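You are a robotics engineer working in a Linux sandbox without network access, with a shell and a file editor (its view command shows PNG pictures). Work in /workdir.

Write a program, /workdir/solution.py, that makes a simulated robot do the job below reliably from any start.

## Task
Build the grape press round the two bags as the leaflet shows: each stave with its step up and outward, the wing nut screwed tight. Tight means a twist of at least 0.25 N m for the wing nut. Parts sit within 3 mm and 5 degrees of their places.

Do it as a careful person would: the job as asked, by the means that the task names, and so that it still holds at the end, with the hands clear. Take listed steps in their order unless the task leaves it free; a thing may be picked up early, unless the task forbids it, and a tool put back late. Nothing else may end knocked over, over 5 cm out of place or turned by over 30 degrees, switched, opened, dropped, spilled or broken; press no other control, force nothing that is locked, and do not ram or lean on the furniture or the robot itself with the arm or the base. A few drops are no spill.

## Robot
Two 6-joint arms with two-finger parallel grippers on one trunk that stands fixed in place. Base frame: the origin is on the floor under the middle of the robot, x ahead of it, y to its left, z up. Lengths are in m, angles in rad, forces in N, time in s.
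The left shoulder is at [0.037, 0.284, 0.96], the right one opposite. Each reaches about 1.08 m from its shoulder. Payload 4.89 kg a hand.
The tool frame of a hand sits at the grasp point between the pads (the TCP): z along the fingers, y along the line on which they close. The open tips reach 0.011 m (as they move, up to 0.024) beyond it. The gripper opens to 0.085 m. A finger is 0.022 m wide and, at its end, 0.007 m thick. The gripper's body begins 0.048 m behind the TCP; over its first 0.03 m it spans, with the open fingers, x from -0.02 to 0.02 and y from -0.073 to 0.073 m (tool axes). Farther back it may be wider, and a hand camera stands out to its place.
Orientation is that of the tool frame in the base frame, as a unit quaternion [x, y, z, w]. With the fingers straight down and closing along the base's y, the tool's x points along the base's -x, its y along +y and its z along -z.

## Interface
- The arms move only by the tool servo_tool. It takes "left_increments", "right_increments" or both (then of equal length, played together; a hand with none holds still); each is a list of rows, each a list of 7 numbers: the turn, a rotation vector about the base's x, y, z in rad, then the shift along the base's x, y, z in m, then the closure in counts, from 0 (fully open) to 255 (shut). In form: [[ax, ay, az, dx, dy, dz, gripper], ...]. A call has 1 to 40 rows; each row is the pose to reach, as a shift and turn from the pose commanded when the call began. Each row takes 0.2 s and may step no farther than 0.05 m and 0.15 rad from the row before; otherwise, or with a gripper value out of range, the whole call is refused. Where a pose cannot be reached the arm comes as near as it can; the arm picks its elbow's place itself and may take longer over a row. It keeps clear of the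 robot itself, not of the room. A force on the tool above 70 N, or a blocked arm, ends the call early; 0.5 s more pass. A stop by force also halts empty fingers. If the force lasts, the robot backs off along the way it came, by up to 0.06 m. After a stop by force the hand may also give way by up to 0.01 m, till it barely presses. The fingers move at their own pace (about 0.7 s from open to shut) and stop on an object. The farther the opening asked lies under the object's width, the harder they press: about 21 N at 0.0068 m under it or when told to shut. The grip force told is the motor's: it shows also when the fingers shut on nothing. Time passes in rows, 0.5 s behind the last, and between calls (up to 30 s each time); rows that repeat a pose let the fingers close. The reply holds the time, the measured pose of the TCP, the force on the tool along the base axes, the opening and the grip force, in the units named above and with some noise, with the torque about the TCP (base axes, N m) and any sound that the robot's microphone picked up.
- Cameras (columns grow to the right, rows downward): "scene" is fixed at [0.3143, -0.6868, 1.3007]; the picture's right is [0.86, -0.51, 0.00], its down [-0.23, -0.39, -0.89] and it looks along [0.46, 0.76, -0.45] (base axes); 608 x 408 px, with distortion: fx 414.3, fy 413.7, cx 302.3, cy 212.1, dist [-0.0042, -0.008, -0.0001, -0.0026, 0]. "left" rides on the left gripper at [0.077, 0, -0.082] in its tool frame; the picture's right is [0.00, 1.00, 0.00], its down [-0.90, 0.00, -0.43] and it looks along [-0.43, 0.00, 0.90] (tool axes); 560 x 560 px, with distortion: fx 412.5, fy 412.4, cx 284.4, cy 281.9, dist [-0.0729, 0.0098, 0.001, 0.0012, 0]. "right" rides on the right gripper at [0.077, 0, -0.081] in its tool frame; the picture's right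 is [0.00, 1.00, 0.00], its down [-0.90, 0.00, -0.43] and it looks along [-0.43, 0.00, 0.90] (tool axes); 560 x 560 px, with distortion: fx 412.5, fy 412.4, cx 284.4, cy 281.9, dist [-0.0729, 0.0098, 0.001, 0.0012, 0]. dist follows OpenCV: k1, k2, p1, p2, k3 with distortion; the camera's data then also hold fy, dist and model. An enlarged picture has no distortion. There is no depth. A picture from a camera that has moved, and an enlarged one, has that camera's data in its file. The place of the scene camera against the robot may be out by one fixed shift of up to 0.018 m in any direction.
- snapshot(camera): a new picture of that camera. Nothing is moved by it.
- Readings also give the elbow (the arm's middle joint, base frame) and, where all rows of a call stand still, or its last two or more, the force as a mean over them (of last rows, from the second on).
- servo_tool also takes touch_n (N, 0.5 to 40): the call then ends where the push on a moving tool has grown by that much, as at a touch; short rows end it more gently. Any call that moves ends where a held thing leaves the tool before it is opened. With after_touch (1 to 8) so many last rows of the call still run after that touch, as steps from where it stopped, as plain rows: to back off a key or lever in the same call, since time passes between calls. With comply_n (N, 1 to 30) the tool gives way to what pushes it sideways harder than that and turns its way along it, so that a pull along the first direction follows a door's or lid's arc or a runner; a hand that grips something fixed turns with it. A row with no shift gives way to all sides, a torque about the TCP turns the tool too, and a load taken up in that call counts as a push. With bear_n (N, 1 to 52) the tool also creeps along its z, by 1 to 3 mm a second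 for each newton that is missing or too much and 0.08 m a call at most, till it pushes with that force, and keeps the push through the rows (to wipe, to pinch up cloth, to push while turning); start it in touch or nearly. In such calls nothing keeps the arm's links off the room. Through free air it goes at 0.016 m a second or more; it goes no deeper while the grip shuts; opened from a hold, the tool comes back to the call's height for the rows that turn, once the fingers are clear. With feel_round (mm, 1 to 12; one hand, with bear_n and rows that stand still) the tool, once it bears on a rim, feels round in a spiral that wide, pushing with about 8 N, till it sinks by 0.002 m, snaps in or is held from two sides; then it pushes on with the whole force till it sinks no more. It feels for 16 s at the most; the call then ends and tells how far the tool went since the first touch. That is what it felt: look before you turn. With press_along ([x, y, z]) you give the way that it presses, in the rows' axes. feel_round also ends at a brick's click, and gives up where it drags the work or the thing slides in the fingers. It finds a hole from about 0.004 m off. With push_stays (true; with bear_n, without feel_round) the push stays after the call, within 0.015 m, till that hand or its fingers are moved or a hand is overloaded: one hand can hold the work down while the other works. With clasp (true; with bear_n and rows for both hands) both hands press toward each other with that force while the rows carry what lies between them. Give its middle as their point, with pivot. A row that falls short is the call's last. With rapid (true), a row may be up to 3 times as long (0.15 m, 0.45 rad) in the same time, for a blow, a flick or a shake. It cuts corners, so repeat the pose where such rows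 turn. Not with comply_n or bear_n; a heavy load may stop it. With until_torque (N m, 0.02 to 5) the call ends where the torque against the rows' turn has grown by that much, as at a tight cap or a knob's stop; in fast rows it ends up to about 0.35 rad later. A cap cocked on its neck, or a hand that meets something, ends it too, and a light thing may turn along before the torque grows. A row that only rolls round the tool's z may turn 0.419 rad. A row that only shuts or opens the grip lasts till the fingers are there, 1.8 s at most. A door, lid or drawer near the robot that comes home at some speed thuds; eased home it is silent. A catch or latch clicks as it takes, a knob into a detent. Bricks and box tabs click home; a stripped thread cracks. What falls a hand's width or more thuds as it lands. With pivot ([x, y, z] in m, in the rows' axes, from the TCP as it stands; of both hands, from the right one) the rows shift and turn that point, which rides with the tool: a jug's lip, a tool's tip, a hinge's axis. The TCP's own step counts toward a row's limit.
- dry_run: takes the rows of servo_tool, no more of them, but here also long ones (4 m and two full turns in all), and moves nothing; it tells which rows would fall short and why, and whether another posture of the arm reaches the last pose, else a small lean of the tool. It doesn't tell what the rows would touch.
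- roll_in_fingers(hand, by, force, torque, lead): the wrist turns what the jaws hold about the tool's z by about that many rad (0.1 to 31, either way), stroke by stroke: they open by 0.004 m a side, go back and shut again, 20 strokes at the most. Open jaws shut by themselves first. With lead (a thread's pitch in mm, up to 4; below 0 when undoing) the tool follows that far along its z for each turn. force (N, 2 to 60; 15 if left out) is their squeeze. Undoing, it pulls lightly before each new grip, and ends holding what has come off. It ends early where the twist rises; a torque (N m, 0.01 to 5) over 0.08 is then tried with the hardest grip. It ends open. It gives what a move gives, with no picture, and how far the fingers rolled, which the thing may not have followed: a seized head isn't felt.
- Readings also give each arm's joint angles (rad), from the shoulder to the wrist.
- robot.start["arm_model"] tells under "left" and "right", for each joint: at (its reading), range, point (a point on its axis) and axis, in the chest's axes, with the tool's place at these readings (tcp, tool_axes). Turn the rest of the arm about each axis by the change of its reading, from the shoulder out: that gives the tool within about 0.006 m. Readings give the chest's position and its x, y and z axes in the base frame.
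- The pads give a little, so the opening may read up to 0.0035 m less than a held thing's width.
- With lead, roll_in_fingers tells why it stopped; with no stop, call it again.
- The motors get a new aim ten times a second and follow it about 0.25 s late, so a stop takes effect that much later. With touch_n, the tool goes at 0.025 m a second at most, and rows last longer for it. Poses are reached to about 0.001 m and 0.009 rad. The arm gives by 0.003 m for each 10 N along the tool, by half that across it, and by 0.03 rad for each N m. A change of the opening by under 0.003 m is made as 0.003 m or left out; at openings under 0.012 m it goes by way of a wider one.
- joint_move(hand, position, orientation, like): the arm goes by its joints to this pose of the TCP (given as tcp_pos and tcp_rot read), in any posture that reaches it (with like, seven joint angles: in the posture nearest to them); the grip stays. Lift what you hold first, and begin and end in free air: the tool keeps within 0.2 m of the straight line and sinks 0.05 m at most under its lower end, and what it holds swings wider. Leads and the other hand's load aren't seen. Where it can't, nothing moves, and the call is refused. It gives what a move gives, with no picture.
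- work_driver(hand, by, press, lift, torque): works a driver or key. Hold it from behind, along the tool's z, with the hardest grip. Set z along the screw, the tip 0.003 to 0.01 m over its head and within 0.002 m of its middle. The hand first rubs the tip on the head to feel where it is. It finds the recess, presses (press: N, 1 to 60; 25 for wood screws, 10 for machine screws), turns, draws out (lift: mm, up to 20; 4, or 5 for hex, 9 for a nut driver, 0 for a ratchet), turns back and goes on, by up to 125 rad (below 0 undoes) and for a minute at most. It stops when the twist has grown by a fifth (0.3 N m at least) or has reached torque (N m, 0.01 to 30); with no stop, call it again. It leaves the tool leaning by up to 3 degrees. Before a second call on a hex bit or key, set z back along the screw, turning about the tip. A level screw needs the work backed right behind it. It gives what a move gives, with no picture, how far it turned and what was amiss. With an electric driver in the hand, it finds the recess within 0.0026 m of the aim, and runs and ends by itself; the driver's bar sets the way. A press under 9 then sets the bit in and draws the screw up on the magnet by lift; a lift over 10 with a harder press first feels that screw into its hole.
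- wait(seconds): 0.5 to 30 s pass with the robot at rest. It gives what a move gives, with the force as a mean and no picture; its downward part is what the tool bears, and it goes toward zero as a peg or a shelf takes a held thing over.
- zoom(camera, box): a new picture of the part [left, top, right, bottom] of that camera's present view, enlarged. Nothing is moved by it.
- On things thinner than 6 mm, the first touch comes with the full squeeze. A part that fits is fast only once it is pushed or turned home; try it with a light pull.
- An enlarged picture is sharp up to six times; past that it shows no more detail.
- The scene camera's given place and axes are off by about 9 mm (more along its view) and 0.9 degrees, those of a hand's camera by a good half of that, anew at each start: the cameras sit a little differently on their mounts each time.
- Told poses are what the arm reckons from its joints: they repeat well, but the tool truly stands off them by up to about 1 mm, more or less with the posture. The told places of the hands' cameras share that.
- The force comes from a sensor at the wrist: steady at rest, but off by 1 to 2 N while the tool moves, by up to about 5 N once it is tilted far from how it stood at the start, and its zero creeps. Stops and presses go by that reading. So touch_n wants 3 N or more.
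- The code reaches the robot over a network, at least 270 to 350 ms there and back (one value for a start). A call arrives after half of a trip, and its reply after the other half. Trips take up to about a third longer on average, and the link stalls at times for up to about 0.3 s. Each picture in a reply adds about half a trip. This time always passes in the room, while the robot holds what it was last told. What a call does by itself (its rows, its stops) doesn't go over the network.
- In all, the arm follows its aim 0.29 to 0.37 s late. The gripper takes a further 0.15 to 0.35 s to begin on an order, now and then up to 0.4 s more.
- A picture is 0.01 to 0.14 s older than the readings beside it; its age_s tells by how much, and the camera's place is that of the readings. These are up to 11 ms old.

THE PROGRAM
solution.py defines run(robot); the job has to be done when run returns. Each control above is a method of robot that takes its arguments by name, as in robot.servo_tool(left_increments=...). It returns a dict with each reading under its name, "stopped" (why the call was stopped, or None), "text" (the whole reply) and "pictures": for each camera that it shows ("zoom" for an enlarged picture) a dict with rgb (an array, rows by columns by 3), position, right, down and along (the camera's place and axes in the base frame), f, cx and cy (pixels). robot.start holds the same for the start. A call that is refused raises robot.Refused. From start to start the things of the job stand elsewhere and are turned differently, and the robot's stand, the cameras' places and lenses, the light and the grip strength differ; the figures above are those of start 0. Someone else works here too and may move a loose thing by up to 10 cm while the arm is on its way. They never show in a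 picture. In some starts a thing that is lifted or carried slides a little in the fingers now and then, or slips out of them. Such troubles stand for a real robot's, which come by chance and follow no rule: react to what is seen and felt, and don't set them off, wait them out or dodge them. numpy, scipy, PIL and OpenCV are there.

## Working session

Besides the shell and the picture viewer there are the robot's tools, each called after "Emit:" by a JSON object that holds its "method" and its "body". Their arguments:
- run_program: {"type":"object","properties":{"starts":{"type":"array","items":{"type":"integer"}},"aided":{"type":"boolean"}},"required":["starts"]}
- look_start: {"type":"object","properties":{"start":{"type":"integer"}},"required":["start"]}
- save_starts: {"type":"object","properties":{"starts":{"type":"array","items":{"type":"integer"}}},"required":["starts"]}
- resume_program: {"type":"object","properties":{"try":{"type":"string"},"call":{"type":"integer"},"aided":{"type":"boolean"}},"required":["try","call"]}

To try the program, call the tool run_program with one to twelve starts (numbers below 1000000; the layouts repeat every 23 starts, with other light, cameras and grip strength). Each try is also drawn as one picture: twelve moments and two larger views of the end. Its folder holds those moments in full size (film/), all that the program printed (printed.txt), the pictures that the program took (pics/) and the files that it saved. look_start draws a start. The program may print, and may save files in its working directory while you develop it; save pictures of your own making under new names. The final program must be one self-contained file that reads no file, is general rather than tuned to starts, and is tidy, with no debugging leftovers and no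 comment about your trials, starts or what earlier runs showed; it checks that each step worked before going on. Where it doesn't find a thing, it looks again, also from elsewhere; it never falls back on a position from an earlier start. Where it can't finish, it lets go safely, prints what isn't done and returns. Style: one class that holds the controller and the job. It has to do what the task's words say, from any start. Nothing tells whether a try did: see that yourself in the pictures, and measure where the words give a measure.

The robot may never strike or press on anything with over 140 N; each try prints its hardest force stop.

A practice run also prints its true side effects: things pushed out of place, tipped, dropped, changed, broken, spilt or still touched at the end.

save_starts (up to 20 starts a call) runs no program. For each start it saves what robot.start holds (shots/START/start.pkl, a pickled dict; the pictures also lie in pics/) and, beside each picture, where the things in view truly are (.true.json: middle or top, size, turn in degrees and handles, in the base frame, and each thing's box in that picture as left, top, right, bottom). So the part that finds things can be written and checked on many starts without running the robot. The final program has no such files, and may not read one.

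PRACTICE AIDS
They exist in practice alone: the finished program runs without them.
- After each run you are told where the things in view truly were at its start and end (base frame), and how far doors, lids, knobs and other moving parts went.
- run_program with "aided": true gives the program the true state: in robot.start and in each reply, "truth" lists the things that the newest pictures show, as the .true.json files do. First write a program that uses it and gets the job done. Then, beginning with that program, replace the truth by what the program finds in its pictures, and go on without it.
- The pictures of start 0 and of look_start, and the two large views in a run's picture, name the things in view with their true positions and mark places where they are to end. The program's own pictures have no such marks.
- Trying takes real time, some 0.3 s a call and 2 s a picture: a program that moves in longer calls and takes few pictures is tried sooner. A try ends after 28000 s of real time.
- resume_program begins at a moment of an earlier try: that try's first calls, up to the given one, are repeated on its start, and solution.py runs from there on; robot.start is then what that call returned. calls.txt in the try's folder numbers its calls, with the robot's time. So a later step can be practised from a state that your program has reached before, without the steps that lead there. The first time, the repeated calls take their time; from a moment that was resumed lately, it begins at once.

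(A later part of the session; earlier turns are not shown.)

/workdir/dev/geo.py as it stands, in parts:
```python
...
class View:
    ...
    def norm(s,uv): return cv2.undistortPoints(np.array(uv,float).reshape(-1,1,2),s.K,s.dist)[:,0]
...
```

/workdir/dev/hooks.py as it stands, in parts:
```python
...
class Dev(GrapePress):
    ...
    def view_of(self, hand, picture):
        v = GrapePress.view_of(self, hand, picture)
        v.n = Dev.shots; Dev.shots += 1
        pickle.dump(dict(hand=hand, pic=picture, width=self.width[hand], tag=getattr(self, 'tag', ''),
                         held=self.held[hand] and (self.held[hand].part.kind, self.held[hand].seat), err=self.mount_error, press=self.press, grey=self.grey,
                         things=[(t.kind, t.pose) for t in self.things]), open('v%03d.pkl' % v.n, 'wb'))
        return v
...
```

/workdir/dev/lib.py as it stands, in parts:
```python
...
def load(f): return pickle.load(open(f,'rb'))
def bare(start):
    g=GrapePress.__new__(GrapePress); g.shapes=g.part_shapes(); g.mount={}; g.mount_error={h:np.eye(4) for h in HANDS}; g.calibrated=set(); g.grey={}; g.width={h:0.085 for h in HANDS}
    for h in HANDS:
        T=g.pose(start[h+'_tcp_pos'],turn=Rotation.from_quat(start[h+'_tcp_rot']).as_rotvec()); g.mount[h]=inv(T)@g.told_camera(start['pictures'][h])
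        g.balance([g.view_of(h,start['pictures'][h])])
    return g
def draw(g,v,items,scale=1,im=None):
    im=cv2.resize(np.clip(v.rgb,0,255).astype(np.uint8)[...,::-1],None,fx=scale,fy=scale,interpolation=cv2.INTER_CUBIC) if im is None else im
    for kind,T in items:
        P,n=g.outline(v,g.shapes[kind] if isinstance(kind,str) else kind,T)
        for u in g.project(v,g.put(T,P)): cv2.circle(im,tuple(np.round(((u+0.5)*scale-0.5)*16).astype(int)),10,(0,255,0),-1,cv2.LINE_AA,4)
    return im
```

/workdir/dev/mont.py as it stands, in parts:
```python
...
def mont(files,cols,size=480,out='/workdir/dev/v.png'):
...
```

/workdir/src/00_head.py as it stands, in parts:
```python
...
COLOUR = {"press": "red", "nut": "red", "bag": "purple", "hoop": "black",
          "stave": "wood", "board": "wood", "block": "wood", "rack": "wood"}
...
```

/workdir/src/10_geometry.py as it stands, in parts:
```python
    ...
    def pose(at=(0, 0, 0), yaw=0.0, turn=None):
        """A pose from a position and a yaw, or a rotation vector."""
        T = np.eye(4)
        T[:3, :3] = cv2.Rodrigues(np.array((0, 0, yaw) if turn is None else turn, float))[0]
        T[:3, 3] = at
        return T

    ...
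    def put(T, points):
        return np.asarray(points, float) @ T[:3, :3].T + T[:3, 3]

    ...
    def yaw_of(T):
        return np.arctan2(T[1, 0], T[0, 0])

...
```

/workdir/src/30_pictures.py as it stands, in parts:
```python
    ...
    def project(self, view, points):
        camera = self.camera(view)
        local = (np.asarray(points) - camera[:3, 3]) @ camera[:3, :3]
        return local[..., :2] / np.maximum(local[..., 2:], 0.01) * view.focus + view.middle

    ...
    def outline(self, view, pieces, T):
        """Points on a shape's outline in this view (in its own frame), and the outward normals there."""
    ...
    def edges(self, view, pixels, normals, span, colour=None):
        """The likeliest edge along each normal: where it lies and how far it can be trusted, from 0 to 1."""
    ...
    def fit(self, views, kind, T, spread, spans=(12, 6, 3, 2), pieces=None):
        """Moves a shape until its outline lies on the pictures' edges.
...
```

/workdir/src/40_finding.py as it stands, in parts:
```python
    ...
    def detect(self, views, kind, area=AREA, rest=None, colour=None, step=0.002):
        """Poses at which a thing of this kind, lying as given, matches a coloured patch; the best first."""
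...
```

```bash
cd /workdir; cat src/30_pictures.py src/40_finding.py; cat dev/mk.sh dev/hooks.py dev/t_survey.py dev/lib.py dev/mont.py
```

```text
    # ------------------------------------------------------------------ pictures

    def look(self, hand):
        view = self.view_of(hand, self.robot.snapshot(camera=hand)["pictures"][hand])
        self.tool[hand] = view.tool
        return view

    def view_of(self, hand, picture):
        """A picture without its distortion, with the camera's told pose and the hand's outline in it."""
        focus = np.array([picture["f"], picture.get("fy", picture["f"])])
        middle = np.array([picture["cx"], picture["cy"]])
        K = np.array([[focus[0], 0, middle[0]], [0, focus[1], middle[1]], [0, 0, 1]])
        size = picture["rgb"].shape[1::-1]
        maps = cv2.initUndistortRectifyMap(K, np.array(picture.get("dist", [0] * 5), float), None, K, size, cv2.CV_32FC1)
        rgb = cv2.remap(picture["rgb"].astype(np.float32), *maps, cv2.INTER_CUBIC, borderMode=cv2.BORDER_REPLICATE)
        told = self.told_camera(picture)
        view = Record(hand=hand, rgb=cv2.GaussianBlur(rgb, (0, 0), 0.6), focus=focus, middle=middle, told=told,
                      tool=told @ inv(self.mount[hand]), colours=None)
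        fingers = [self.put(view.tool, piece) for piece in self.hand_shape(self.width[hand])[:6]]
        rim = 5 if hand in self.calibrated else 45
        view.hidden = cv2.dilate(self.render(view, fingers), np.ones((rim, rim), np.uint8)) > 0
        return view

    @staticmethod
    def told_camera(picture):
        T = np.eye(4)
        axes = np.array([picture["right"], picture["down"], picture["along"]]).T
        T[:3, :3], T[:3, 3] = Rotation.from_matrix(axes).as_matrix(), picture["position"]
        return T

    def camera(self, view):
        return view.told @ self.mount_error[view.hand]

    def project(self, view, points):
        camera = self.camera(view)
        local = (np.asarray(points) - camera[:3, 3]) @ camera[:3, :3]
        return local[..., :2] / np.maximum(local[..., 2:], 0.01) * view.focus + view.middle

    def render(self, view, pieces):
        mask = np.zeros(view.rgb.shape[:2], np.uint8)
        for piece in pieces:
            corners = np.clip(self.project(view, piece), -5000, 5000).astype(np.float32)
            cv2.fillConvexPoly(mask, np.round(cv2.convexHull(corners) * 16).astype(np.int32), 1, shift=4)
        return mask

    @staticmethod
    def sample(image, pixels, outside=0):
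        """The image's values at an array of pixel positions."""
        at = pixels.astype(np.float32).reshape(len(pixels), -1, 2)
        values = cv2.remap(image, at, None, cv2.INTER_LINEAR, borderMode=cv2.BORDER_CONSTANT, borderValue=outside)
        return values.reshape(pixels.shape[:-1] + image.shape[2:])

    def in_sight(self, view, pixels):
        return self.sample(view.hidden.astype(np.float32), pixels, outside=1) < 0.01

    def table_grid(self, area, step, height):
        x, y = np.meshgrid(np.arange(area[0], area[1], step), np.arange(area[2], area[3], step), indexing="ij")
        return np.dstack([x, y, np.full_like(x, TABLE + height)])

    def balance(self, views):
        """Takes the table's colour in these views of one camera as that camera's grey."""
        grid = self.table_grid((0.66, 1.0, -0.5, 0.6), 0.01, 0).reshape(-1, 3)
        pixels = [self.project(view, grid) for view in views]
        colours = np.vstack([self.sample(v.rgb, p[self.in_sight(v, p)]) for v, p in zip(views, pixels)])
        self.grey[views[0].hand] = np.median(colours, axis=0).astype(np.float32)

    def colours(self, view):
        """How much each pixel looks like each material, from 0 to 1."""
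        if view.colours is None:
            balanced = cv2.GaussianBlur(view.rgb, (0, 0), 0.7) / self.grey[view.hand]
            hue, saturation, value = cv2.split(cv2.cvtColor(np.maximum(balanced, 1e-3), cv2.COLOR_RGB2HSV))
            hue = np.where(hue > 180, hue - 360, hue)

            def rise(x, low, high):
                return np.clip((x - low) / (high - low), 0, 1)

            strong = rise(saturation * value, 0.025, 0.05)
            wood = strong * rise(hue, 9, 15) * rise(hue, 58, 48) * rise(saturation, 0.12, 0.26)
            view.colours = {
                "red": strong * rise(hue, -16, -8) * rise(hue, 15, 10) * rise(saturation, 0.2, 0.42),
                "purple": strong * rise(hue, -85, -70) * rise(hue, -10, -18) * rise(saturation, 0.07, 0.16),
                "black": rise(value, 0.68, 0.48) * rise(saturation * value, 0.11, 0.06),
                "wood": wood, "dark wood": wood * rise(value, 0.95, 0.75) * rise(hue, 31, 27)}
        return view.colours

    # ------------------------------------------------------------------ fitting shapes to pictures

    def outline(self, view, pieces, T):
        """Points on a shape's outline in this view (in its own frame), and the outward normals there."""
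        points, normals = [], []
        for piece in pieces:
            pixels = self.project(view, self.put(T, piece))
            a = cv2.convexHull(pixels.astype(np.float32), returnPoints=False)[:, 0]
            b = np.roll(a, -1)
            along = pixels[b] - pixels[a]
            length = norm(along, axis=1)
            ends = np.cumsum(length)
            marks = np.linspace(0, ends[-1], int(np.clip(ends[-1] / 3, 4, 400)), endpoint=False) + 0.5
            edge = np.minimum(np.searchsorted(ends, marks), len(a) - 1)
            left = ((ends[edge] - marks) / np.maximum(length[edge], 1e-6))[:, None]
            points.append(piece[a[edge]] * left + piece[b[edge]] * (1 - left))
            normals.append(along[edge][:, ::-1] * (1, -1) / np.maximum(length[edge], 1e-6)[:, None])
        points, normals = np.vstack(points), np.vstack(normals)
        pixels = self.project(view, self.put(T, points))
        body = self.render(view, [self.put(T, piece) for piece in pieces]).astype(np.float32)
        keep = (self.sample(body, pixels + 2.5 * normals) < 0.3) & self.in_sight(view, pixels)
        return points[keep], normals[keep]

    def edges(self, view, pixels, normals, span, colour=None):
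        """The likeliest edge along each normal: where it lies and how far it can be trusted, from 0 to 1."""
        steps = np.arange(-span - 2.5, span + 2.6, 0.5)
        line = pixels[:, None] + normals[:, None] * steps[:, None]
        profile = self.sample(view.rgb, line) / self.grey[view.hand]
        strength = norm(profile[:, 4:] - profile[:, :-4], axis=2)[:, 2:-2]
        score = np.sqrt(strength[:, 1:-1]) * np.exp(-0.5 * (steps[5:-5] / span) ** 2)
        score *= (strength[:, 1:-1] >= strength[:, 2:]) & (strength[:, 1:-1] > strength[:, :-2])
        score *= self.in_sight(view, line[:, 10:]) & self.in_sight(view, line[:, :-10])
        fits = np.ones_like(score)
        if colour:
            likeness = self.sample(self.colours(view)[colour], line)
            fits = likeness[:, 1:-9] * (1 - 0.7 * likeness[:, 10:])
        rows, best = np.arange(len(pixels)), np.argmax(score * fits, axis=1)
        before, peak, after = (strength[rows, best + k] for k in range(3))
        offset = steps[5 + best] + 0.25 * np.clip((after - before) / (2 * peak - before - after + 1e-6), -1, 1)
        trust = np.clip(peak / 0.1 - 0.3, 0, 1) * np.sqrt(fits[rows, best]) * (score[rows, best] > 0)
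        return pixels + normals * offset[:, None], trust

    def fit(self, views, kind, T, spread, spans=(12, 6, 3, 2), pieces=None):
        """Moves a shape until its outline lies on the pictures' edges.

        spread tells how far it may be off: shifts along its own axes, then turns about them, round its
        middle. Returns the pose, and the share of the outline in sight that then lies on an edge.
        """
        pieces = self.shapes[kind] if pieces is None else pieces
        middle = self.pose(np.vstack(pieces).mean(axis=0))
        start, change, support = T @ middle, np.zeros(6), 0.0
        for span in spans:
            seen = []
            for view in views:
                points, normals = self.outline(view, pieces, T)
                if len(points):
                    found, trust = self.edges(view, self.project(view, self.put(T, points)), normals, span, COLOUR[kind])
                    seen.append((view, points - middle[:3, 3], normals, found, trust))
            if sum(len(item[1]) for item in seen) < 15:
                return T, 0.0

            def misses(c):
                moved = start @ self.pose(c[:3], turn=c[3:])
                return np.concatenate([((self.project(v, self.put(moved, p)) - q) * n).sum(axis=1)
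                                       for v, p, n, q, _ in seen])

            trust, prior = np.concatenate([item[4] for item in seen]), np.diag(1 / np.square(spread))
            miss = misses(change)
            slopes = np.array([(misses(change + 1e-5 * axis) - miss) / 1e-5 for axis in np.eye(6)]).T
            step = np.zeros(6)
            for scale in (span, span / 2, span / 4, span / 4):
                weighted = slopes.T * (trust / (1 + ((miss + slopes @ step) / scale) ** 2) / max(1.5, span / 2) ** 2)
                step = -np.linalg.solve(weighted @ slopes + prior, weighted @ miss + prior @ change)
            change += step
            T = start @ self.pose(change[:3], turn=change[3:]) @ inv(middle)
            support = np.mean((trust > 0.25) & (abs(misses(change)) < 1.5))
        return T, support

    # ------------------------------------------------------------------ finding things

    def footprints(self, views, colour, levels, area, step):
        """A map of where something of this colour may stand that reaches through both levels."""
        total, count = 0, 0
        for view in views:
            layers = [self.project(view, self.table_grid(area, step, level)) for level in levels]
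            seen = self.in_sight(view, layers[0]) & self.in_sight(view, layers[1])
            total += seen * np.minimum(*(self.sample(self.colours(view)[colour], layer) for layer in layers))
            count += seen
        return (total / np.maximum(count, 1)).astype(np.float32)

    def detect(self, views, kind, area=AREA, rest=None, colour=None, step=0.002):
        """Poses at which a thing of this kind, lying as given, matches a coloured patch; the best first."""
        rest = np.eye(4) if rest is None else rest
        pieces = [self.put(rest, piece) for piece in self.shapes[kind]]
        corners = np.vstack(pieces)
        levels = (0.032, 0.046) if kind == "press" else corners[:, 2].max() * np.array([0.15, 0.6])
        middle = np.r_[(corners.min(axis=0) + corners.max(axis=0))[:2] / 2, 0]
        half = int(norm((corners - middle)[:, :2], axis=1).max() / step) + 7
        stamps = []
        for yaw in np.arange(0, 2 * np.pi, np.pi / 24):
            turned = self.pose(yaw=yaw) @ self.pose(-middle)
            fine = np.zeros((4 * half + 2,) * 2, np.uint8)
            for piece in pieces:
                cells = (self.put(turned, piece)[:, 1::-1] / step + half) * 2 + 0.5
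                cv2.fillConvexPoly(fine, np.round(cv2.convexHull(cells.astype(np.float32)) * 16).astype(np.int32), 1, shift=4)
            inside = cv2.resize(fine.astype(np.float32), None, fx=0.5, fy=0.5, interpolation=cv2.INTER_AREA)
            band = abs(cv2.distanceTransform((inside < 0.5).astype(np.uint8), cv2.DIST_L2, 3) - 3.5) < 2
            stamps.append((turned, (inside / inside.sum() - 0.8 * band / band.sum()).astype(np.float32)))
        field = self.footprints(views, colour or COLOUR[kind], levels, area, step)
        padded = np.pad(field, half)
        count, _, stats, _ = cv2.connectedComponentsWithStats(cv2.dilate((field > 0.35).astype(np.uint8), np.ones((5, 5))))
        found = []
        for left, top, width, height, cells in stats[1:count]:
            if cells < 0.5 * inside.sum():
                continue
            patch = padded[top:top + height + 2 * half, left:left + width + 2 * half]
            scores = np.array([cv2.matchTemplate(patch, stamp, cv2.TM_CCORR) for _, stamp in stamps])
            for _ in range(3):
                k, i, j = np.unravel_index(np.argmax(scores), scores.shape)
                if scores[k, i, j] > 0.25:
                    at = (area[0] + (top + i) * step, area[2] + (left + j) * step, TABLE)
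                    found.append((scores[k, i, j], self.pose(at) @ stamps[k][0] @ rest))
                scores[:, max(i - 15, 0):i + 16, max(j - 15, 0):j + 16] = 0
        return sorted(found, key=lambda item: -item[0])

    @staticmethod
    def socket_rims():
        """Points on the inner and outer top edges of the ring of sockets, and the edges' directions."""
        angles, along = np.repeat(np.arange(12) * np.pi / 6, 7), np.tile(np.linspace(-0.012, 0.012, 7), 12)
        out = np.c_[np.cos(angles), np.sin(angles), 0 * angles]
        tangents = np.cross((0, 0, 1), out)
        points = [out * radius + tangents * along[:, None] + (0, 0, RING_TOP) for radius in (0.0526, 0.0695)]
        return np.vstack(points), np.vstack([tangents] * 2)

    def calibrate(self, hand, views, press):
        """Finds how the hand's camera really sits, and the press with it, from views with different turns."""
        rims, tangents = self.socket_rims()
        spread = np.array([0.008] * 3 + [0.015] * 3 + [0.05, 0.05, 0.3])
        guess = np.zeros(9)

        def adopt(x):
            self.mount_error[hand] = self.pose(x[:3], turn=x[3:6])
            return press @ self.pose((x[6], x[7], 0), x[8])

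        for span in (36, 20, 10, 5, 3, 2, 1.5, 1.5):
            T, seen = adopt(guess), []
            for view in views:
                points, normals = self.outline(view, self.shapes["press"], T)
                seen.append((view, points, normals,
                             *self.edges(view, self.project(view, self.put(T, points)), normals, span, "red")))
                if span < 3:
                    pixels = self.project(view, self.put(T, rims))
                    along = self.project(view, self.put(T, rims + 1e-3 * tangents)) - pixels
                    normals = along[:, ::-1] * (1, -1) / norm(along, axis=1, keepdims=True)
                    seen.append((view, rims, normals, *self.edges(view, pixels, normals, span)))

            def misses(x):
                moved = adopt(x)
                return np.concatenate([((self.project(v, self.put(moved, p)) - q) * n).sum(axis=1) * trust
                                       for v, p, n, q, trust in seen] + [0.5 * x / spread])

            solved = least_squares(misses, guess, loss="cauchy", f_scale=span / 4, x_scale=spread, max_nfev=12)
            guess = solved.x
        self.press[hand] = adopt(guess)
        trusted = np.concatenate([item[4] for item in seen]) > 0.25
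        return np.mean(trusted & (abs(solved.fun[:-9]) < 1))

    def facing(self, point, yaw, height, back=0.02):
        """A tool pose, its fingers at that height, from which the camera has the point well in view."""
        ahead = np.array([np.cos(yaw), np.sin(yaw), 0])
        return self.tool_pose(np.r_[point[:2], height] - back * ahead, yaw)

    def survey(self, shift=0.0):
        """Pictures of the whole table from above."""
        views = []
        for left, right in ((0.20, -0.11), (0.52, -0.42)):
            self.travel({"left": self.tool_pose((0.73 + shift, left + shift, 1.13)),
                         "right": self.tool_pose((0.73 + shift, right + shift, 1.13))})
            views += [self.look(hand) for hand in HANDS]
        return views

    def turned_press(self, views, press):
        """The press's pose, turned about its axis till the spout and the feet fall on red."""
        spout = [(-r, 0, 0.035) for r in (0.104, 0.108, 0.112)]
        feet = [self.put(self.pose(yaw=k * 2 * np.pi / 3), (0.118, y, 0.004)) for k in range(3) for y in (-0.007, 0.007)]
        yaws, score = np.radians(np.arange(-180, 180, 2)), 0
        for view in views:
            seen, support = self.fit([view], "press", press, (0.02, 0.02, 1e-5, 1e-5, 1e-5, 1e-5), (20, 10, 5),
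                                     self.shapes["press"][:1])
            marks = np.array([self.put(seen @ self.pose(yaw=yaw), spout + feet) for yaw in yaws])
            score += support * self.sample(self.colours(view)["red"], self.project(view, marks)).sum(axis=1)
        return press @ self.pose(yaw=yaws[np.argmax(score)])

    def find_press(self, views):
        """Finds the press, and calibrates both cameras on it."""
        found = self.detect(views, "press")
        if not found or found[0][0] < 0.5:
            return False
        press = self.turned_press(views, found[0][1])
        for hand, other, side in (("right", "left", 1), ("left", "right", -1)):
            own = [view for view in views if view.hand == hand
                   and norm(view.tool[:2, 3] - press[:2, 3]) < 0.45]
            for yaw, height in ((-1.2, 1.0), (0.35, 0.955), (1.95, 0.97)):
                self.travel({hand: self.facing(press[:3, 3], side * yaw, height), other: self.parked(other)})
                own.append(self.look(hand))
            if self.calibrate(hand, own, press) < 0.4:
                return False
            self.calibrated.add(hand)
            press = self.press[hand]
        return True

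#!/bin/bash
# mk.sh [tail.py] : builds solution.py from the sources, with the practice hooks if a tail is named
cd /workdir
if [ -n "$1" ]; then cat src/[0-8]*.py dev/hooks.py dev/$1 > solution.py; else cat src/[0-9]*.py > solution.py; fi
python3 -m py_compile solution.py && wc -l solution.py


import pickle, time
np.set_printoptions(precision=4, suppress=True, linewidth=170)
class Dev(GrapePress):
    shots = 0
    def view_of(self, hand, picture):
        v = GrapePress.view_of(self, hand, picture)
        v.n = Dev.shots; Dev.shots += 1
        pickle.dump(dict(hand=hand, pic=picture, width=self.width[hand], tag=getattr(self, 'tag', ''),
                         held=self.held[hand] and (self.held[hand].part.kind, self.held[hand].seat), err=self.mount_error, press=self.press, grey=self.grey,
                         things=[(t.kind, t.pose) for t in self.things]), open('v%03d.pkl' % v.n, 'wb'))
        return v
    def zoom(self, hand, target, half, name):
        v = Record(hand=hand, told=self.tool[hand] @ self.mount[hand], focus=np.array([412, 412]), middle=np.array([282, 282]))
        u = self.project(v, [target])[0]; w = 412 * half / norm(v.told[:3, 3] - target)
        pic = self.robot.zoom(camera=hand, box=[int(b) for b in (u[0] - w, u[1] - w, u[0] + w, u[1] + w)])['pictures']['zoom']
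        pickle.dump(dict(hand=hand, pic=pic, width=self.width[hand], err=self.mount_error, press=self.press, grey=self.grey), open(name + '.pkl', 'wb'))
        cv2.imwrite(name + '.png', pic['rgb'][..., ::-1])

def run(robot):
    t0=time.time(); g = Dev(robot)
    for h in HANDS:
        print(h, g.posture(h, g.tool[h]), robot.start[h+'_joint angles'])
    views = [g.view_of(h, robot.start['pictures'][h]) for h in HANDS] + g.survey()
    for h in HANDS: g.balance([v for v in views if v.hand == h])
    print('survey', g.reading['time_s'], time.time()-t0)
    print(g.find_press(views))
    for h in HANDS:
        print(h, g.mount_error[h][:3,3], g.turn_of(g.mount_error[h]), g.press[h][:3,3], g.yaw_of(g.press[h]))
    pickle.dump((g.mount_error,g.press,g.grey),open('cal.pkl','wb'))
    print('done', g.reading['time_s'], time.time()-t0, time.process_time(), time.strftime('%X'))
import glob,pickle,numpy as np,cv2,sys,os
def source(): return ''.join(open(f).read() for f in sorted(glob.glob('/workdir/src/[0-9]*.py')))
ns={}; exec(compile(source(),'sol','exec'),ns); globals().update(ns)
np.set_printoptions(precision=4,suppress=True,linewidth=170)
def load(f): return pickle.load(open(f,'rb'))
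def bare(start):
    g=GrapePress.__new__(GrapePress); g.shapes=g.part_shapes(); g.mount={}; g.mount_error={h:np.eye(4) for h in HANDS}; g.calibrated=set(); g.grey={}; g.width={h:0.085 for h in HANDS}
    for h in HANDS:
        T=g.pose(start[h+'_tcp_pos'],turn=Rotation.from_quat(start[h+'_tcp_rot']).as_rotvec()); g.mount[h]=inv(T)@g.told_camera(start['pictures'][h])
        g.balance([g.view_of(h,start['pictures'][h])])
    return g
def draw(g,v,items,scale=1,im=None):
    im=cv2.resize(np.clip(v.rgb,0,255).astype(np.uint8)[...,::-1],None,fx=scale,fy=scale,interpolation=cv2.INTER_CUBIC) if im is None else im
    for kind,T in items:
        P,n=g.outline(v,g.shapes[kind] if isinstance(kind,str) else kind,T)
        for u in g.project(v,g.put(T,P)): cv2.circle(im,tuple(np.round(((u+0.5)*scale-0.5)*16).astype(int)),10,(0,255,0),-1,cv2.LINE_AA,4)
    return im
import sys,cv2,numpy as np
def mont(files,cols,size=480,out='/workdir/dev/v.png'):
    ims=[]
    for f in files:
        im=cv2.imread(f) if isinstance(f,str) else f
        s=size/max(im.shape[:2]); im=cv2.resize(im,None,fx=s,fy=s,interpolation=cv2.INTER_AREA if s<1 else cv2.INTER_CUBIC)
        c=np.zeros((size,size,3),np.uint8); c[:min(size,im.shape[0]),:min(size,im.shape[1])]=im[:size,:size]
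        if isinstance(f,str): cv2.putText(c,f.split('/')[-1][:-4],(4,16),0,0.55,(0,255,255),1)
        ims.append(c)
    while len(ims)%cols: ims.append(np.zeros_like(ims[0]))
    cv2.imwrite(out,np.vstack([np.hstack(ims[i:i+cols]) for i in range(0,len(ims),cols)]))
if __name__=='__main__':
    mont(sys.argv[3:],int(sys.argv[1]),int(sys.argv[2]))
```

```bash
cd /workdir; ls runs/007_start2 runs/005_start2 runs/006_start2 start0/pics; cat runs/007_start2/calls.txt; cat dev/dims.py; cat shots/0/pics/000_scene.true.json | head -c 2500
```

```text
runs/005_start2:
bag0.pkl
bag0.png
bag0z.pkl
bag0z.png
bag1.pkl
bag1.png
bag1z.pkl
bag1z.png
bag2.pkl
bag2.png
bag2z.pkl
bag2z.png
block0.pkl
block0.png
block0z.pkl
block0z.png
block1.pkl
block1.png
block1z.pkl
block1z.png
board0.pkl
board0.png
board0z.pkl
board0z.png
board1.pkl
board1.png
board1z.pkl
board1z.png
board2.pkl
board2.png
board2z.pkl
board2z.png
calls.txt
film
film.png
hoop0.pkl
hoop0.png
hoop0z.pkl
hoop0z.png
hoop1.pkl
hoop1.png
hoop1z.pkl
hoop1z.png
nut0.pkl
nut0.png
nut0z.pkl
nut0z.png
nut1.pkl
nut1.png
nut1z.pkl
nut1z.png
nut2.pkl
nut2.png
nut2z.pkl
nut2z.png
pics
press00.pkl
press00.png
press00z.pkl
press00z.png
press01.pkl
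press01.png
press01z.pkl
press01z.png
press02.pkl
press02.png
press02z.pkl
press02z.png
press03.pkl
press03.png
press03z.pkl
press03z.png
press04.pkl
press04.png
press04z.pkl
press04z.png
press05.pkl
press05.png
press05z.pkl
press05z.png
press06.pkl
press06.png
press06z.pkl
press06z.png
press07.pkl
press07.png
press07z.pkl
press07z.png
press08.pkl
press08.png
press08z.pkl
press08z.png
press09.pkl
press09.png
press09z.pkl
press09z.png
press10.pkl
press10.png
press10z.pkl
press10z.png
pressside.pkl
pressside.png
presssidez.pkl
presssidez.png
printed.txt
solution.py
stave0.pkl
stave0.png
stave0z.pkl
stave0z.png
stave1.pkl
stave1.png
stave1z.pkl
stave1z.png
stave2.pkl
stave2.png
stave2z.pkl
stave2z.png

runs/006_start2:
block1.pkl
block1.png
block1z.pkl
block1z.png
calls.txt
film
film.png
grip0z.pkl
grip0z.png
grip1z.pkl
grip1z.png
grip2z.pkl
grip2z.png
grip3z.pkl
grip3z.png
hoop1.pkl
hoop1.png
hoop1z.pkl
hoop1z.png
hoop2.pkl
hoop2.png
hoop2z.pkl
hoop2z.png
nut0.pkl
nut0.png
nut0z.pkl
nut0z.png
nut1.pkl
nut1.png
nut1z.pkl
nut1z.png
nut2.pkl
nut2.png
nut2z.pkl
nut2z.png
pics
press00.pkl
press00.png
press00z.pkl
press00z.png
press01.pkl
press01.png
press01z.pkl
press01z.png
press02.pkl
press02.png
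press02z.pkl
press02z.png
press03.pkl
press03.png
press03z.pkl
press03z.png
press04.pkl
press04.png
press04z.pkl
press04z.png
press05.pkl
press05.png
press05z.pkl
press05z.png
press06.pkl
press06.png
press06z.pkl
press06z.png
printed.txt
sidez.pkl
sidez.png
sock1z.pkl
sock1z.png
solution.py
spinz.pkl
spinz.png
stave0z.pkl
stave0z.png
stave1z.pkl
stave1z.png
stave2.pkl
stave2.png
stave2z.pkl
stave2z.png
stave3z.pkl
stave3z.png

runs/007_start2:
cal.pkl
calls.txt
film
film.png
pics
printed.txt
solution.py
v000.pkl
v001.pkl
v002.pkl
v003.pkl
v004.pkl
v005.pkl
v006.pkl
v007.pkl
v008.pkl
v009.pkl
v010.pkl
v011.pkl

start0/pics:
000_left.json
000_left.png
000_right.json
000_right.png
000_scene.json
000_scene.png
1 2.6 s servo_tool
2 3.0 s snapshot
3 3.5 s snapshot
4 6.5 s servo_tool
5 6.8 s snapshot
6 7.3 s snapshot
7 11.4 s servo_tool
8 11.7 s snapshot
9 14.7 s servo_tool
10 15.0 s snapshot
11 17.9 s servo_tool
12 18.3 s snapshot
13 22.3 s servo_tool
14 22.6 s snapshot
15 25.5 s servo_tool
16 25.9 s snapshot
17 28.8 s servo_tool
18 29.1 s snapshot
from lib import *
from mont import mont
g=bare(load('/workdir/shots/2/start.pkl'))
c=np.array([0.0021,0.00434,0.00734,-0.01331,-0.0015,-0.0063]); g.mount_error['left']=g.pose(c[:3],turn=c[3:]); g.calibrated.add('left')
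def V(n,r='006',h='left'):
    return g.view_of(h,load(f'/workdir/runs/{r}_start2/'+n+'.pkl'))
flat=[.02,.02,1e-5,1e-5,1e-5,.3]
ims=[]
P=g.pose((0.78978,0.04985,0.74))
for v in (V('pressside','005'),V('press03'),V('press05','005')):
    im=draw(g,v,[('press',P)],2); im[cv2.resize(v.hidden.astype(np.uint8),None,fx=2,fy=2)>0,2]=150
    u=g.project(v,[P[:3,3]+[0,0,0.05]])[0]*2; x,y=int(np.clip(u[0]-320,0,480)),int(np.clip(u[1]-320,0,480)); ims.append(im[y:y+640,x:x+640])
def free(views,kind,T,mk,d0):
    T,s=g.fit(views,kind,T,flat,(20,12,6,3)); d=np.array(d0,float)
    for span in (8,5,3,3):
        obs=[]; A=np.vstack(mk(d))
        for v in views:
            Pn,n=g.outline(v,mk(d),T); q,w=g.edges(v,g.project(v,g.put(T,Pn)),n,span,COLOUR[kind])
            # barycentric link to the two nearest-collinear vertices
            dv=[]
            for j in range(len(d)):
                e=d.copy(); e[j]+=0.01; P2=(np.vstack(mk(e))-A)/0.01
                k=np.argsort(norm(Pn[:,None]-A[None],axis=2),axis=1)[:,0]; dv.append(P2[k])
            obs.append((v,Pn,n,q,w,np.array(dv)))
        def res(x):
            T2=T@g.pose((x[0],x[1],0),x[2]); return np.concatenate([((g.project(v,g.put(T2,Pn+np.tensordot(x[3:],dv,1)))-q)*n).sum(1)*w for v,Pn,n,q,w,dv in obs]+[x[3:]*0.1,x[2:3]])
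        x=least_squares(res,np.zeros(3+len(d)),loss='cauchy',f_scale=span/4,x_scale=[.001,.001,.01]+[1]*len(d)).x
        d+=x[3:]; T=T@g.pose((x[0],x[1],0),x[2])
    print(kind,T[:3,3],np.degrees(g.yaw_of(T)),np.round(d,2),g.fit(views,kind,T,flat,(2,),mk(d))[1]); return T,mk(d)
pr,box,arc=g.prism,g.box,g.arc
vs=[V('hoop1z'),V('hoop2z'),V('hoop0z','005'),V('hoop1z','005')]
T,sh=free(vs,'hoop',g.pose((0.93,0.44,0.74),np.radians(39)),lambda d:[pr(np.r_[arc(d[0],36)[k:k+2],arc(d[1],36)[k:k+2]],0,d[2]) for k in range(36)]+[box((-d[3],d[3]),(s*66,s*d[4]),(d[5],d[6])) for s in(-1,1)],[64,67,16,6,90,0,16])
ims.append(draw(g,vs[0],[(sh,T)]))
vs=[V('block1z'),V('block0','005'),V('block1','005'),V('press03'),V('pressside','005')]
T,sh=free(vs,'block',g.pose((0.92,0.215,0.74)),lambda d:[pr(arc(d[0],32),0,d[1])],[28,28]); ims.append(draw(g,vs[0],[(sh,T)]))
vs=[V('nut0z'),V('nut1z'),V('nut2z')]
T,sh=free(vs,'nut',g.pose((0.698,0.296,0.74),1.55),lambda d:[pr(arc(d[0],24),0,d[1]),pr(arc(d[2],24),4,d[3])]+[box((-d[4],d[4]),(s*13,s*d[5]),(d[6],d[7])) for s in(-1,1)],[20,4.5,14,25,4,28.5,9.5,32.5]); ims.append(draw(g,vs[2],[(sh,T)]))
vs=[V('stave0','005'),V('stave1','005'),V('stave2','005'),V('nut0','005')]
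def rack(d): return [box((-d[0],d[0]),(-d[1],d[1]),(0,d[2]))]+[g.put(g.pose((0,(k-2.5)*0.036,0.006),np.pi/2),p) for k in range(6) for p in g.shapes['stave']]
T,sh=free(vs,'rack',g.pose((0.775,0.325,0.74)),rack,[21,103,24]); ims.append(draw(g,vs[2],[(sh,T)]))
vs=[V('stave2','005'),V('press07','005'),V('press08','005'),V('press02','005'),V('nut2','005')]
mont(ims,4,480)
{"time_s": 0.0, "things": [{"name": "grape bag", "centre": [0.88, -0.099, 0.774], "size": [0.099, 0.041, 0.068], "yaw": 60.0, "tilt": 0, "foot_top_z": [0.74, 0.808], "box": [380, 231, 403, 276]}, {"name": "grape bag", "centre": [0.928, 0.025, 0.774], "size": [0.099, 0.041, 0.068], "yaw": -91.0, "tilt": 0, "foot_top_z": [0.74, 0.808], "box": [354, 209, 382, 246]}, {"name": "basket stave", "centre": [0.777, 0.506, 0.8], "size": [0.025, 0.01, 0.108], "yaw": 177.0, "tilt": 0, "foot_top_z": [0.746, 0.854], "box": [236, 154, 244, 181]}, {"name": "basket stave", "centre": [0.775, 0.47, 0.8], "size": [0.025, 0.01, 0.108], "yaw": 177.0, "tilt": 0, "foot_top_z": [0.746, 0.854], "box": [240, 157, 248, 185]}, {"name": "basket stave", "centre": [0.774, 0.434, 0.8], "size": [0.025, 0.01, 0.108], "yaw": 177.0, "tilt": 0, "foot_top_z": [0.746, 0.854], "box": [244, 161, 253, 189]}, {"name": "basket stave", "centre": [0.772, 0.398, 0.8], "size": [0.025, 0.01, 0.108], "yaw": 177.0, "tilt": 0, "foot_top_z": [0.746, 0.854], "box": [248, 164, 257, 193]}, {"name": "basket stave", "centre": [0.77, 0.362, 0.8], "size": [0.025, 0.01, 0.108], "yaw": 177.0, "tilt": 0, "foot_top_z": [0.746, 0.854], "box": [253, 168, 262, 197]}, {"name": "basket stave", "centre": [0.769, 0.326, 0.8], "size": [0.025, 0.01, 0.108], "yaw": 177.0, "tilt": 0, "foot_top_z": [0.746, 0.854], "box": [258, 172, 268, 202]}, {"name": "basket stave", "centre": [0.771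, -0.022, 0.8], "size": [0.025, 0.01, 0.108], "yaw": -2.0, "tilt": 0, "foot_top_z": [0.746, 0.854], "box": [325, 218, 336, 257]}, {"name": "basket stave", "centre": [0.77, -0.058, 0.8], "size": [0.025, 0.01, 0.108], "yaw": -2.0, "tilt": 0, "foot_top_z": [0.746, 0.854], "box": [333, 225, 345, 264]}, {"name": "basket stave", "centre": [0.768, -0.094, 0.8], "size": [0.025, 0.01, 0.108], "yaw": -2.0, "tilt": 0, "foot_top_z": [0.746, 0.854], "box": [342, 231, 354, 272]}, {"name": "basket stave", "centre": [0.767, -0.13, 0.8], "size": [0.025, 0.01, 0.108], "yaw": -2.0, "tilt": 0, "foot_top_z": [0.746, 0.854], "box": [351, 239, 365, 281]}, {"name": "basket stave", "centre": [0.766, -0.166, 0.8], "size": [0.025, 0.01, 0.108], "yaw": -2.0, "tilt": 0, "foot_top_z": [0.746, 0.854], "box": [362, 247, 376, 290]}, {"name": "basket stave", "centre": [0.764, -0.202, 0.8], "size": [0.025, 0.01, 0.108], "yaw": -2.0, "tilt": 0, "foot_top_z": [0.746, 0.854], "box": [372, 256, 388, 300]}, {"name": "iron hoop", "centre": [0.907, 0.526, 0.748], "size": [0.18, 0.134, 0.016], "
```

View /workdir/start0/pics/000_scene.png

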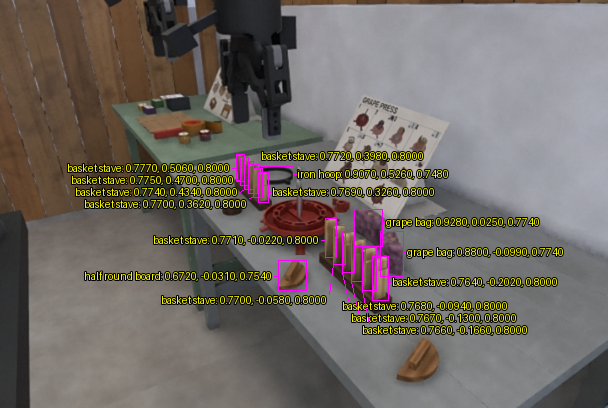

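```bash
cd /workdir; rm -f dev/v.png; python3 dev/mont.py 4 480 runs/005_start2/{bag0z,bag1z,bag2z,press05z,board0z,board1z,board2z,stave2z}.png
```

```text
(no output)
```

View /workdir/dev/v.png

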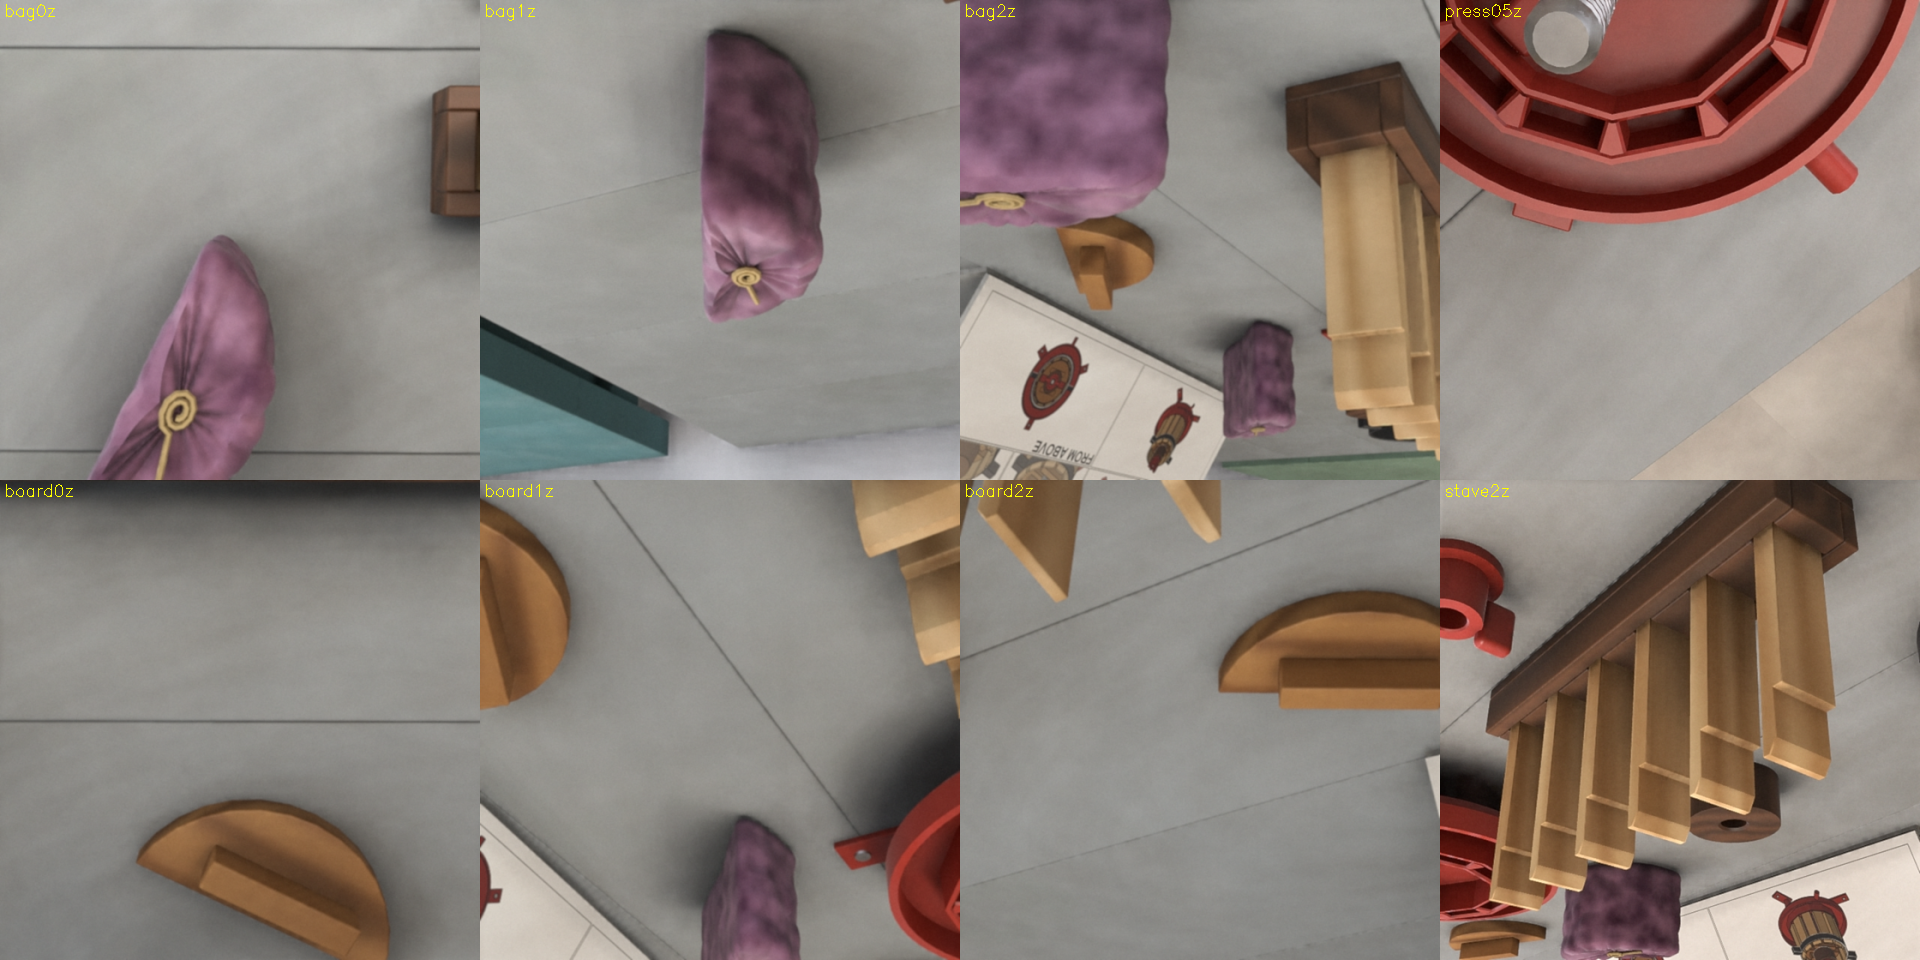

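```bash
cd /workdir/dev; rm -f v.png; cat > dims2.py <<'EOF'
from lib import *
from mont import mont
import json
g=bare(load('/workdir/shots/2/start.pkl'))
g.mount_error,press,_=load('/workdir/runs/007_start2/cal.pkl'); g.calibrated={'left','right'}
print(press['right'][:3,3],press['left'][:3,3])
for t in json.load(open('/workdir/shots/2/pics/000_scene.true.json'))['things']:
    if 'stave' not in t['name']: print(t)
def V(n,r='005',h='right'):
    return g.view_of(h,load(f'/workdir/runs/{r}_start2/'+n+'.pkl'))
ims=[]
flat=[.02,.02,1e-5,1e-5,1e-5,.3]
def free(views,kind,T,mk,d0):
    T,s=g.fit(views,kind,T,flat,(20,12,6,3)); d=np.array(d0,float)
    for span in (12,8,5,3,3):
        obs=[]; A=np.vstack(mk(d))
        for v in views:
            Pn,n=g.outline(v,mk(d),T)
            if len(Pn)==0: continue
            q,w=g.edges(v,g.project(v,g.put(T,Pn)),n,span,COLOUR[kind])
            dv=[]
            for j in range(len(d)):
                e=d.copy(); e[j]+=0.01; P2=(np.vstack(mk(e))-A)/0.01
                k=np.argsort(norm(Pn[:,None]-A[None],axis=2),axis=1)[:,0]; dv.append(P2[k])
            obs.append((v,Pn,n,q,w,np.array(dv)))
        def res(x):
            T2=T@g.pose((x[0],x[1],0),x[2]); return np.concatenate([((g.project(v,g.put(T2,Pn+np.tensordot(x[3:],dv,1)))-q)*n).sum(1)*w for v,Pn,n,q,w,dv in obs]+[x[3:]*0.3,x[2:3]])
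        x=least_squares(res,np.zeros(3+len(d)),loss='cauchy',f_scale=span/4,x_scale=[.001,.001,.01]+[1]*len(d)).x
        d+=x[3:]; T=T@g.pose((x[0],x[1],0),x[2])
    print(kind,T[:3,3],np.degrees(g.yaw_of(T)),np.round(d,2),g.fit(views,kind,T,flat,(2,),mk(d))[1]); return T,mk(d)
pr,box,arc=g.prism,g.box,g.arc
sv=[g.view_of(d['hand'],d['pic']) for d in (load('/workdir/runs/007_start2/v%03d.pkl'%k) for k in range(12))]
for k in ('bag','board'):
    for s,T in g.detect(sv[2:6],k)[:6]: print(k,round(s,2),T[:3,3],np.degrees(g.yaw_of(T)))
pickle.dump(None,open('/tmp/x','wb'))
EOF
python3 dims2.py
```

```text
[0.7894 0.0505 0.74  ] [0.7898 0.0498 0.74  ]
{'name': 'grape bag', 'centre': [0.957, 0.042, 0.774], 'size': [0.099, 0.041, 0.068], 'yaw': 51.0, 'tilt': 0, 'foot_top_z': [0.74, 0.808], 'box': [344, 191, 369, 238]}
{'name': 'grape bag', 'centre': [0.868, -0.363, 0.774], 'size': [0.099, 0.041, 0.068], 'yaw': -26.0, 'tilt': 0, 'foot_top_z': [0.74, 0.808], 'box': [503, 293, 564, 350]}
{'name': 'iron hoop', 'centre': [0.93, 0.44, 0.748], 'size': [0.18, 0.134, 0.016], 'yaw': -51.0, 'tilt': 0, 'foot_top_z': [0.74, 0.756], 'box': [199, 165, 258, 191]}
{'name': 'half round board', 'centre': [0.954, -0.172, 0.754], 'size': [0.106, 0.045, 0.028], 'yaw': 63.0, 'tilt': 0, 'foot_top_z': [0.74, 0.768], 'box': [428, 246, 470, 280]}
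bag 0.77 [0.9805 0.0244 0.74  ] 165.0
bag 0.69 [ 0.8512 -0.3895  0.74  ] 59.99999999999999
bag 0.5 [0.9801 0.0248 0.74  ] 82.5
bag 0.43 [ 0.834  -0.3305  0.74  ] -90.00000000000001
bag 0.36 [0.9225 0.     0.74  ] 0.0
bag 0.36 [ 0.8725 -0.3887  0.74  ] 29.999999999999996
board 0.93 [ 0.9793 -0.1858  0.74  ] 149.99999999999997
board 0.91 [ 0.6997 -0.2993  0.74  ] 119.99999999999999
board 0.69 [ 0.7625 -0.12    0.74  ] 0.0
board 0.64 [ 0.7625 -0.242   0.74  ] 0.0
board 0.63 [0.7465 0.268  0.74  ] 0.0
board 0.63 [0.7465 0.382  0.74  ] 0.0
```

```bash
cd /workdir/dev; rm -f v.png; sed -i '$d' dims2.py; cat >> dims2.py <<'EOF'
def segment(radius, flat): return arc(radius, 16, np.arccos(flat / radius))
vs=[V(n) for n in ('board0z','board1z','board2z','board0','board1','board2','bag2z','bag2')]
T0=g.pose((0.9793,-0.1858,0.74),np.radians(153))
mk=lambda d:[pr(segment(d[0],d[1]),0,d[2]),box((d[3],d[4]),(-d[5],d[5]),(12,d[6]))]
T,sh=free(vs,'board',T0,mk,[54,9,12,18,30,30,28])
for k in (0,1,2,6): ims.append(draw(g,vs[k],[(sh,T)]))
# interior batten edges drawn for checking
for k in (0,2):
    im=draw(g,vs[k],[(sh[1:],T)],2); ims.append(im)
vs=[V(n) for n in ('bag0z','bag1z','bag2z','bag0','bag1','bag2')]
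T0=g.pose((0.8512,-0.3895,0.74),np.radians(64))
mk=lambda d:[np.r_[pr(segment(d[0],d[1]),d[2],d[3]),pr(segment(d[4],d[5]),0,d[6])]]
T,sh=free(vs,'bag',T0,mk,[49.5,9.5,2,58,44,12,65])
for k in (0,1,2,3,4,5): ims.append(draw(g,vs[k],[(sh,T)]))
mont(ims,4,480)
EOF
python3 dims2.py | tail -2
```

```text
board [ 0.9807 -0.1853  0.74  ] 152.53862398888393 [53.08  8.48 11.14 17.1  29.79 29.82 26.38] 0.918426103646833
bag [ 0.8549 -0.3864  0.74  ] 63.24761141311869 [46.94  8.14  2.55 63.71 39.04  7.86 68.61] 0.6073147256977863
```

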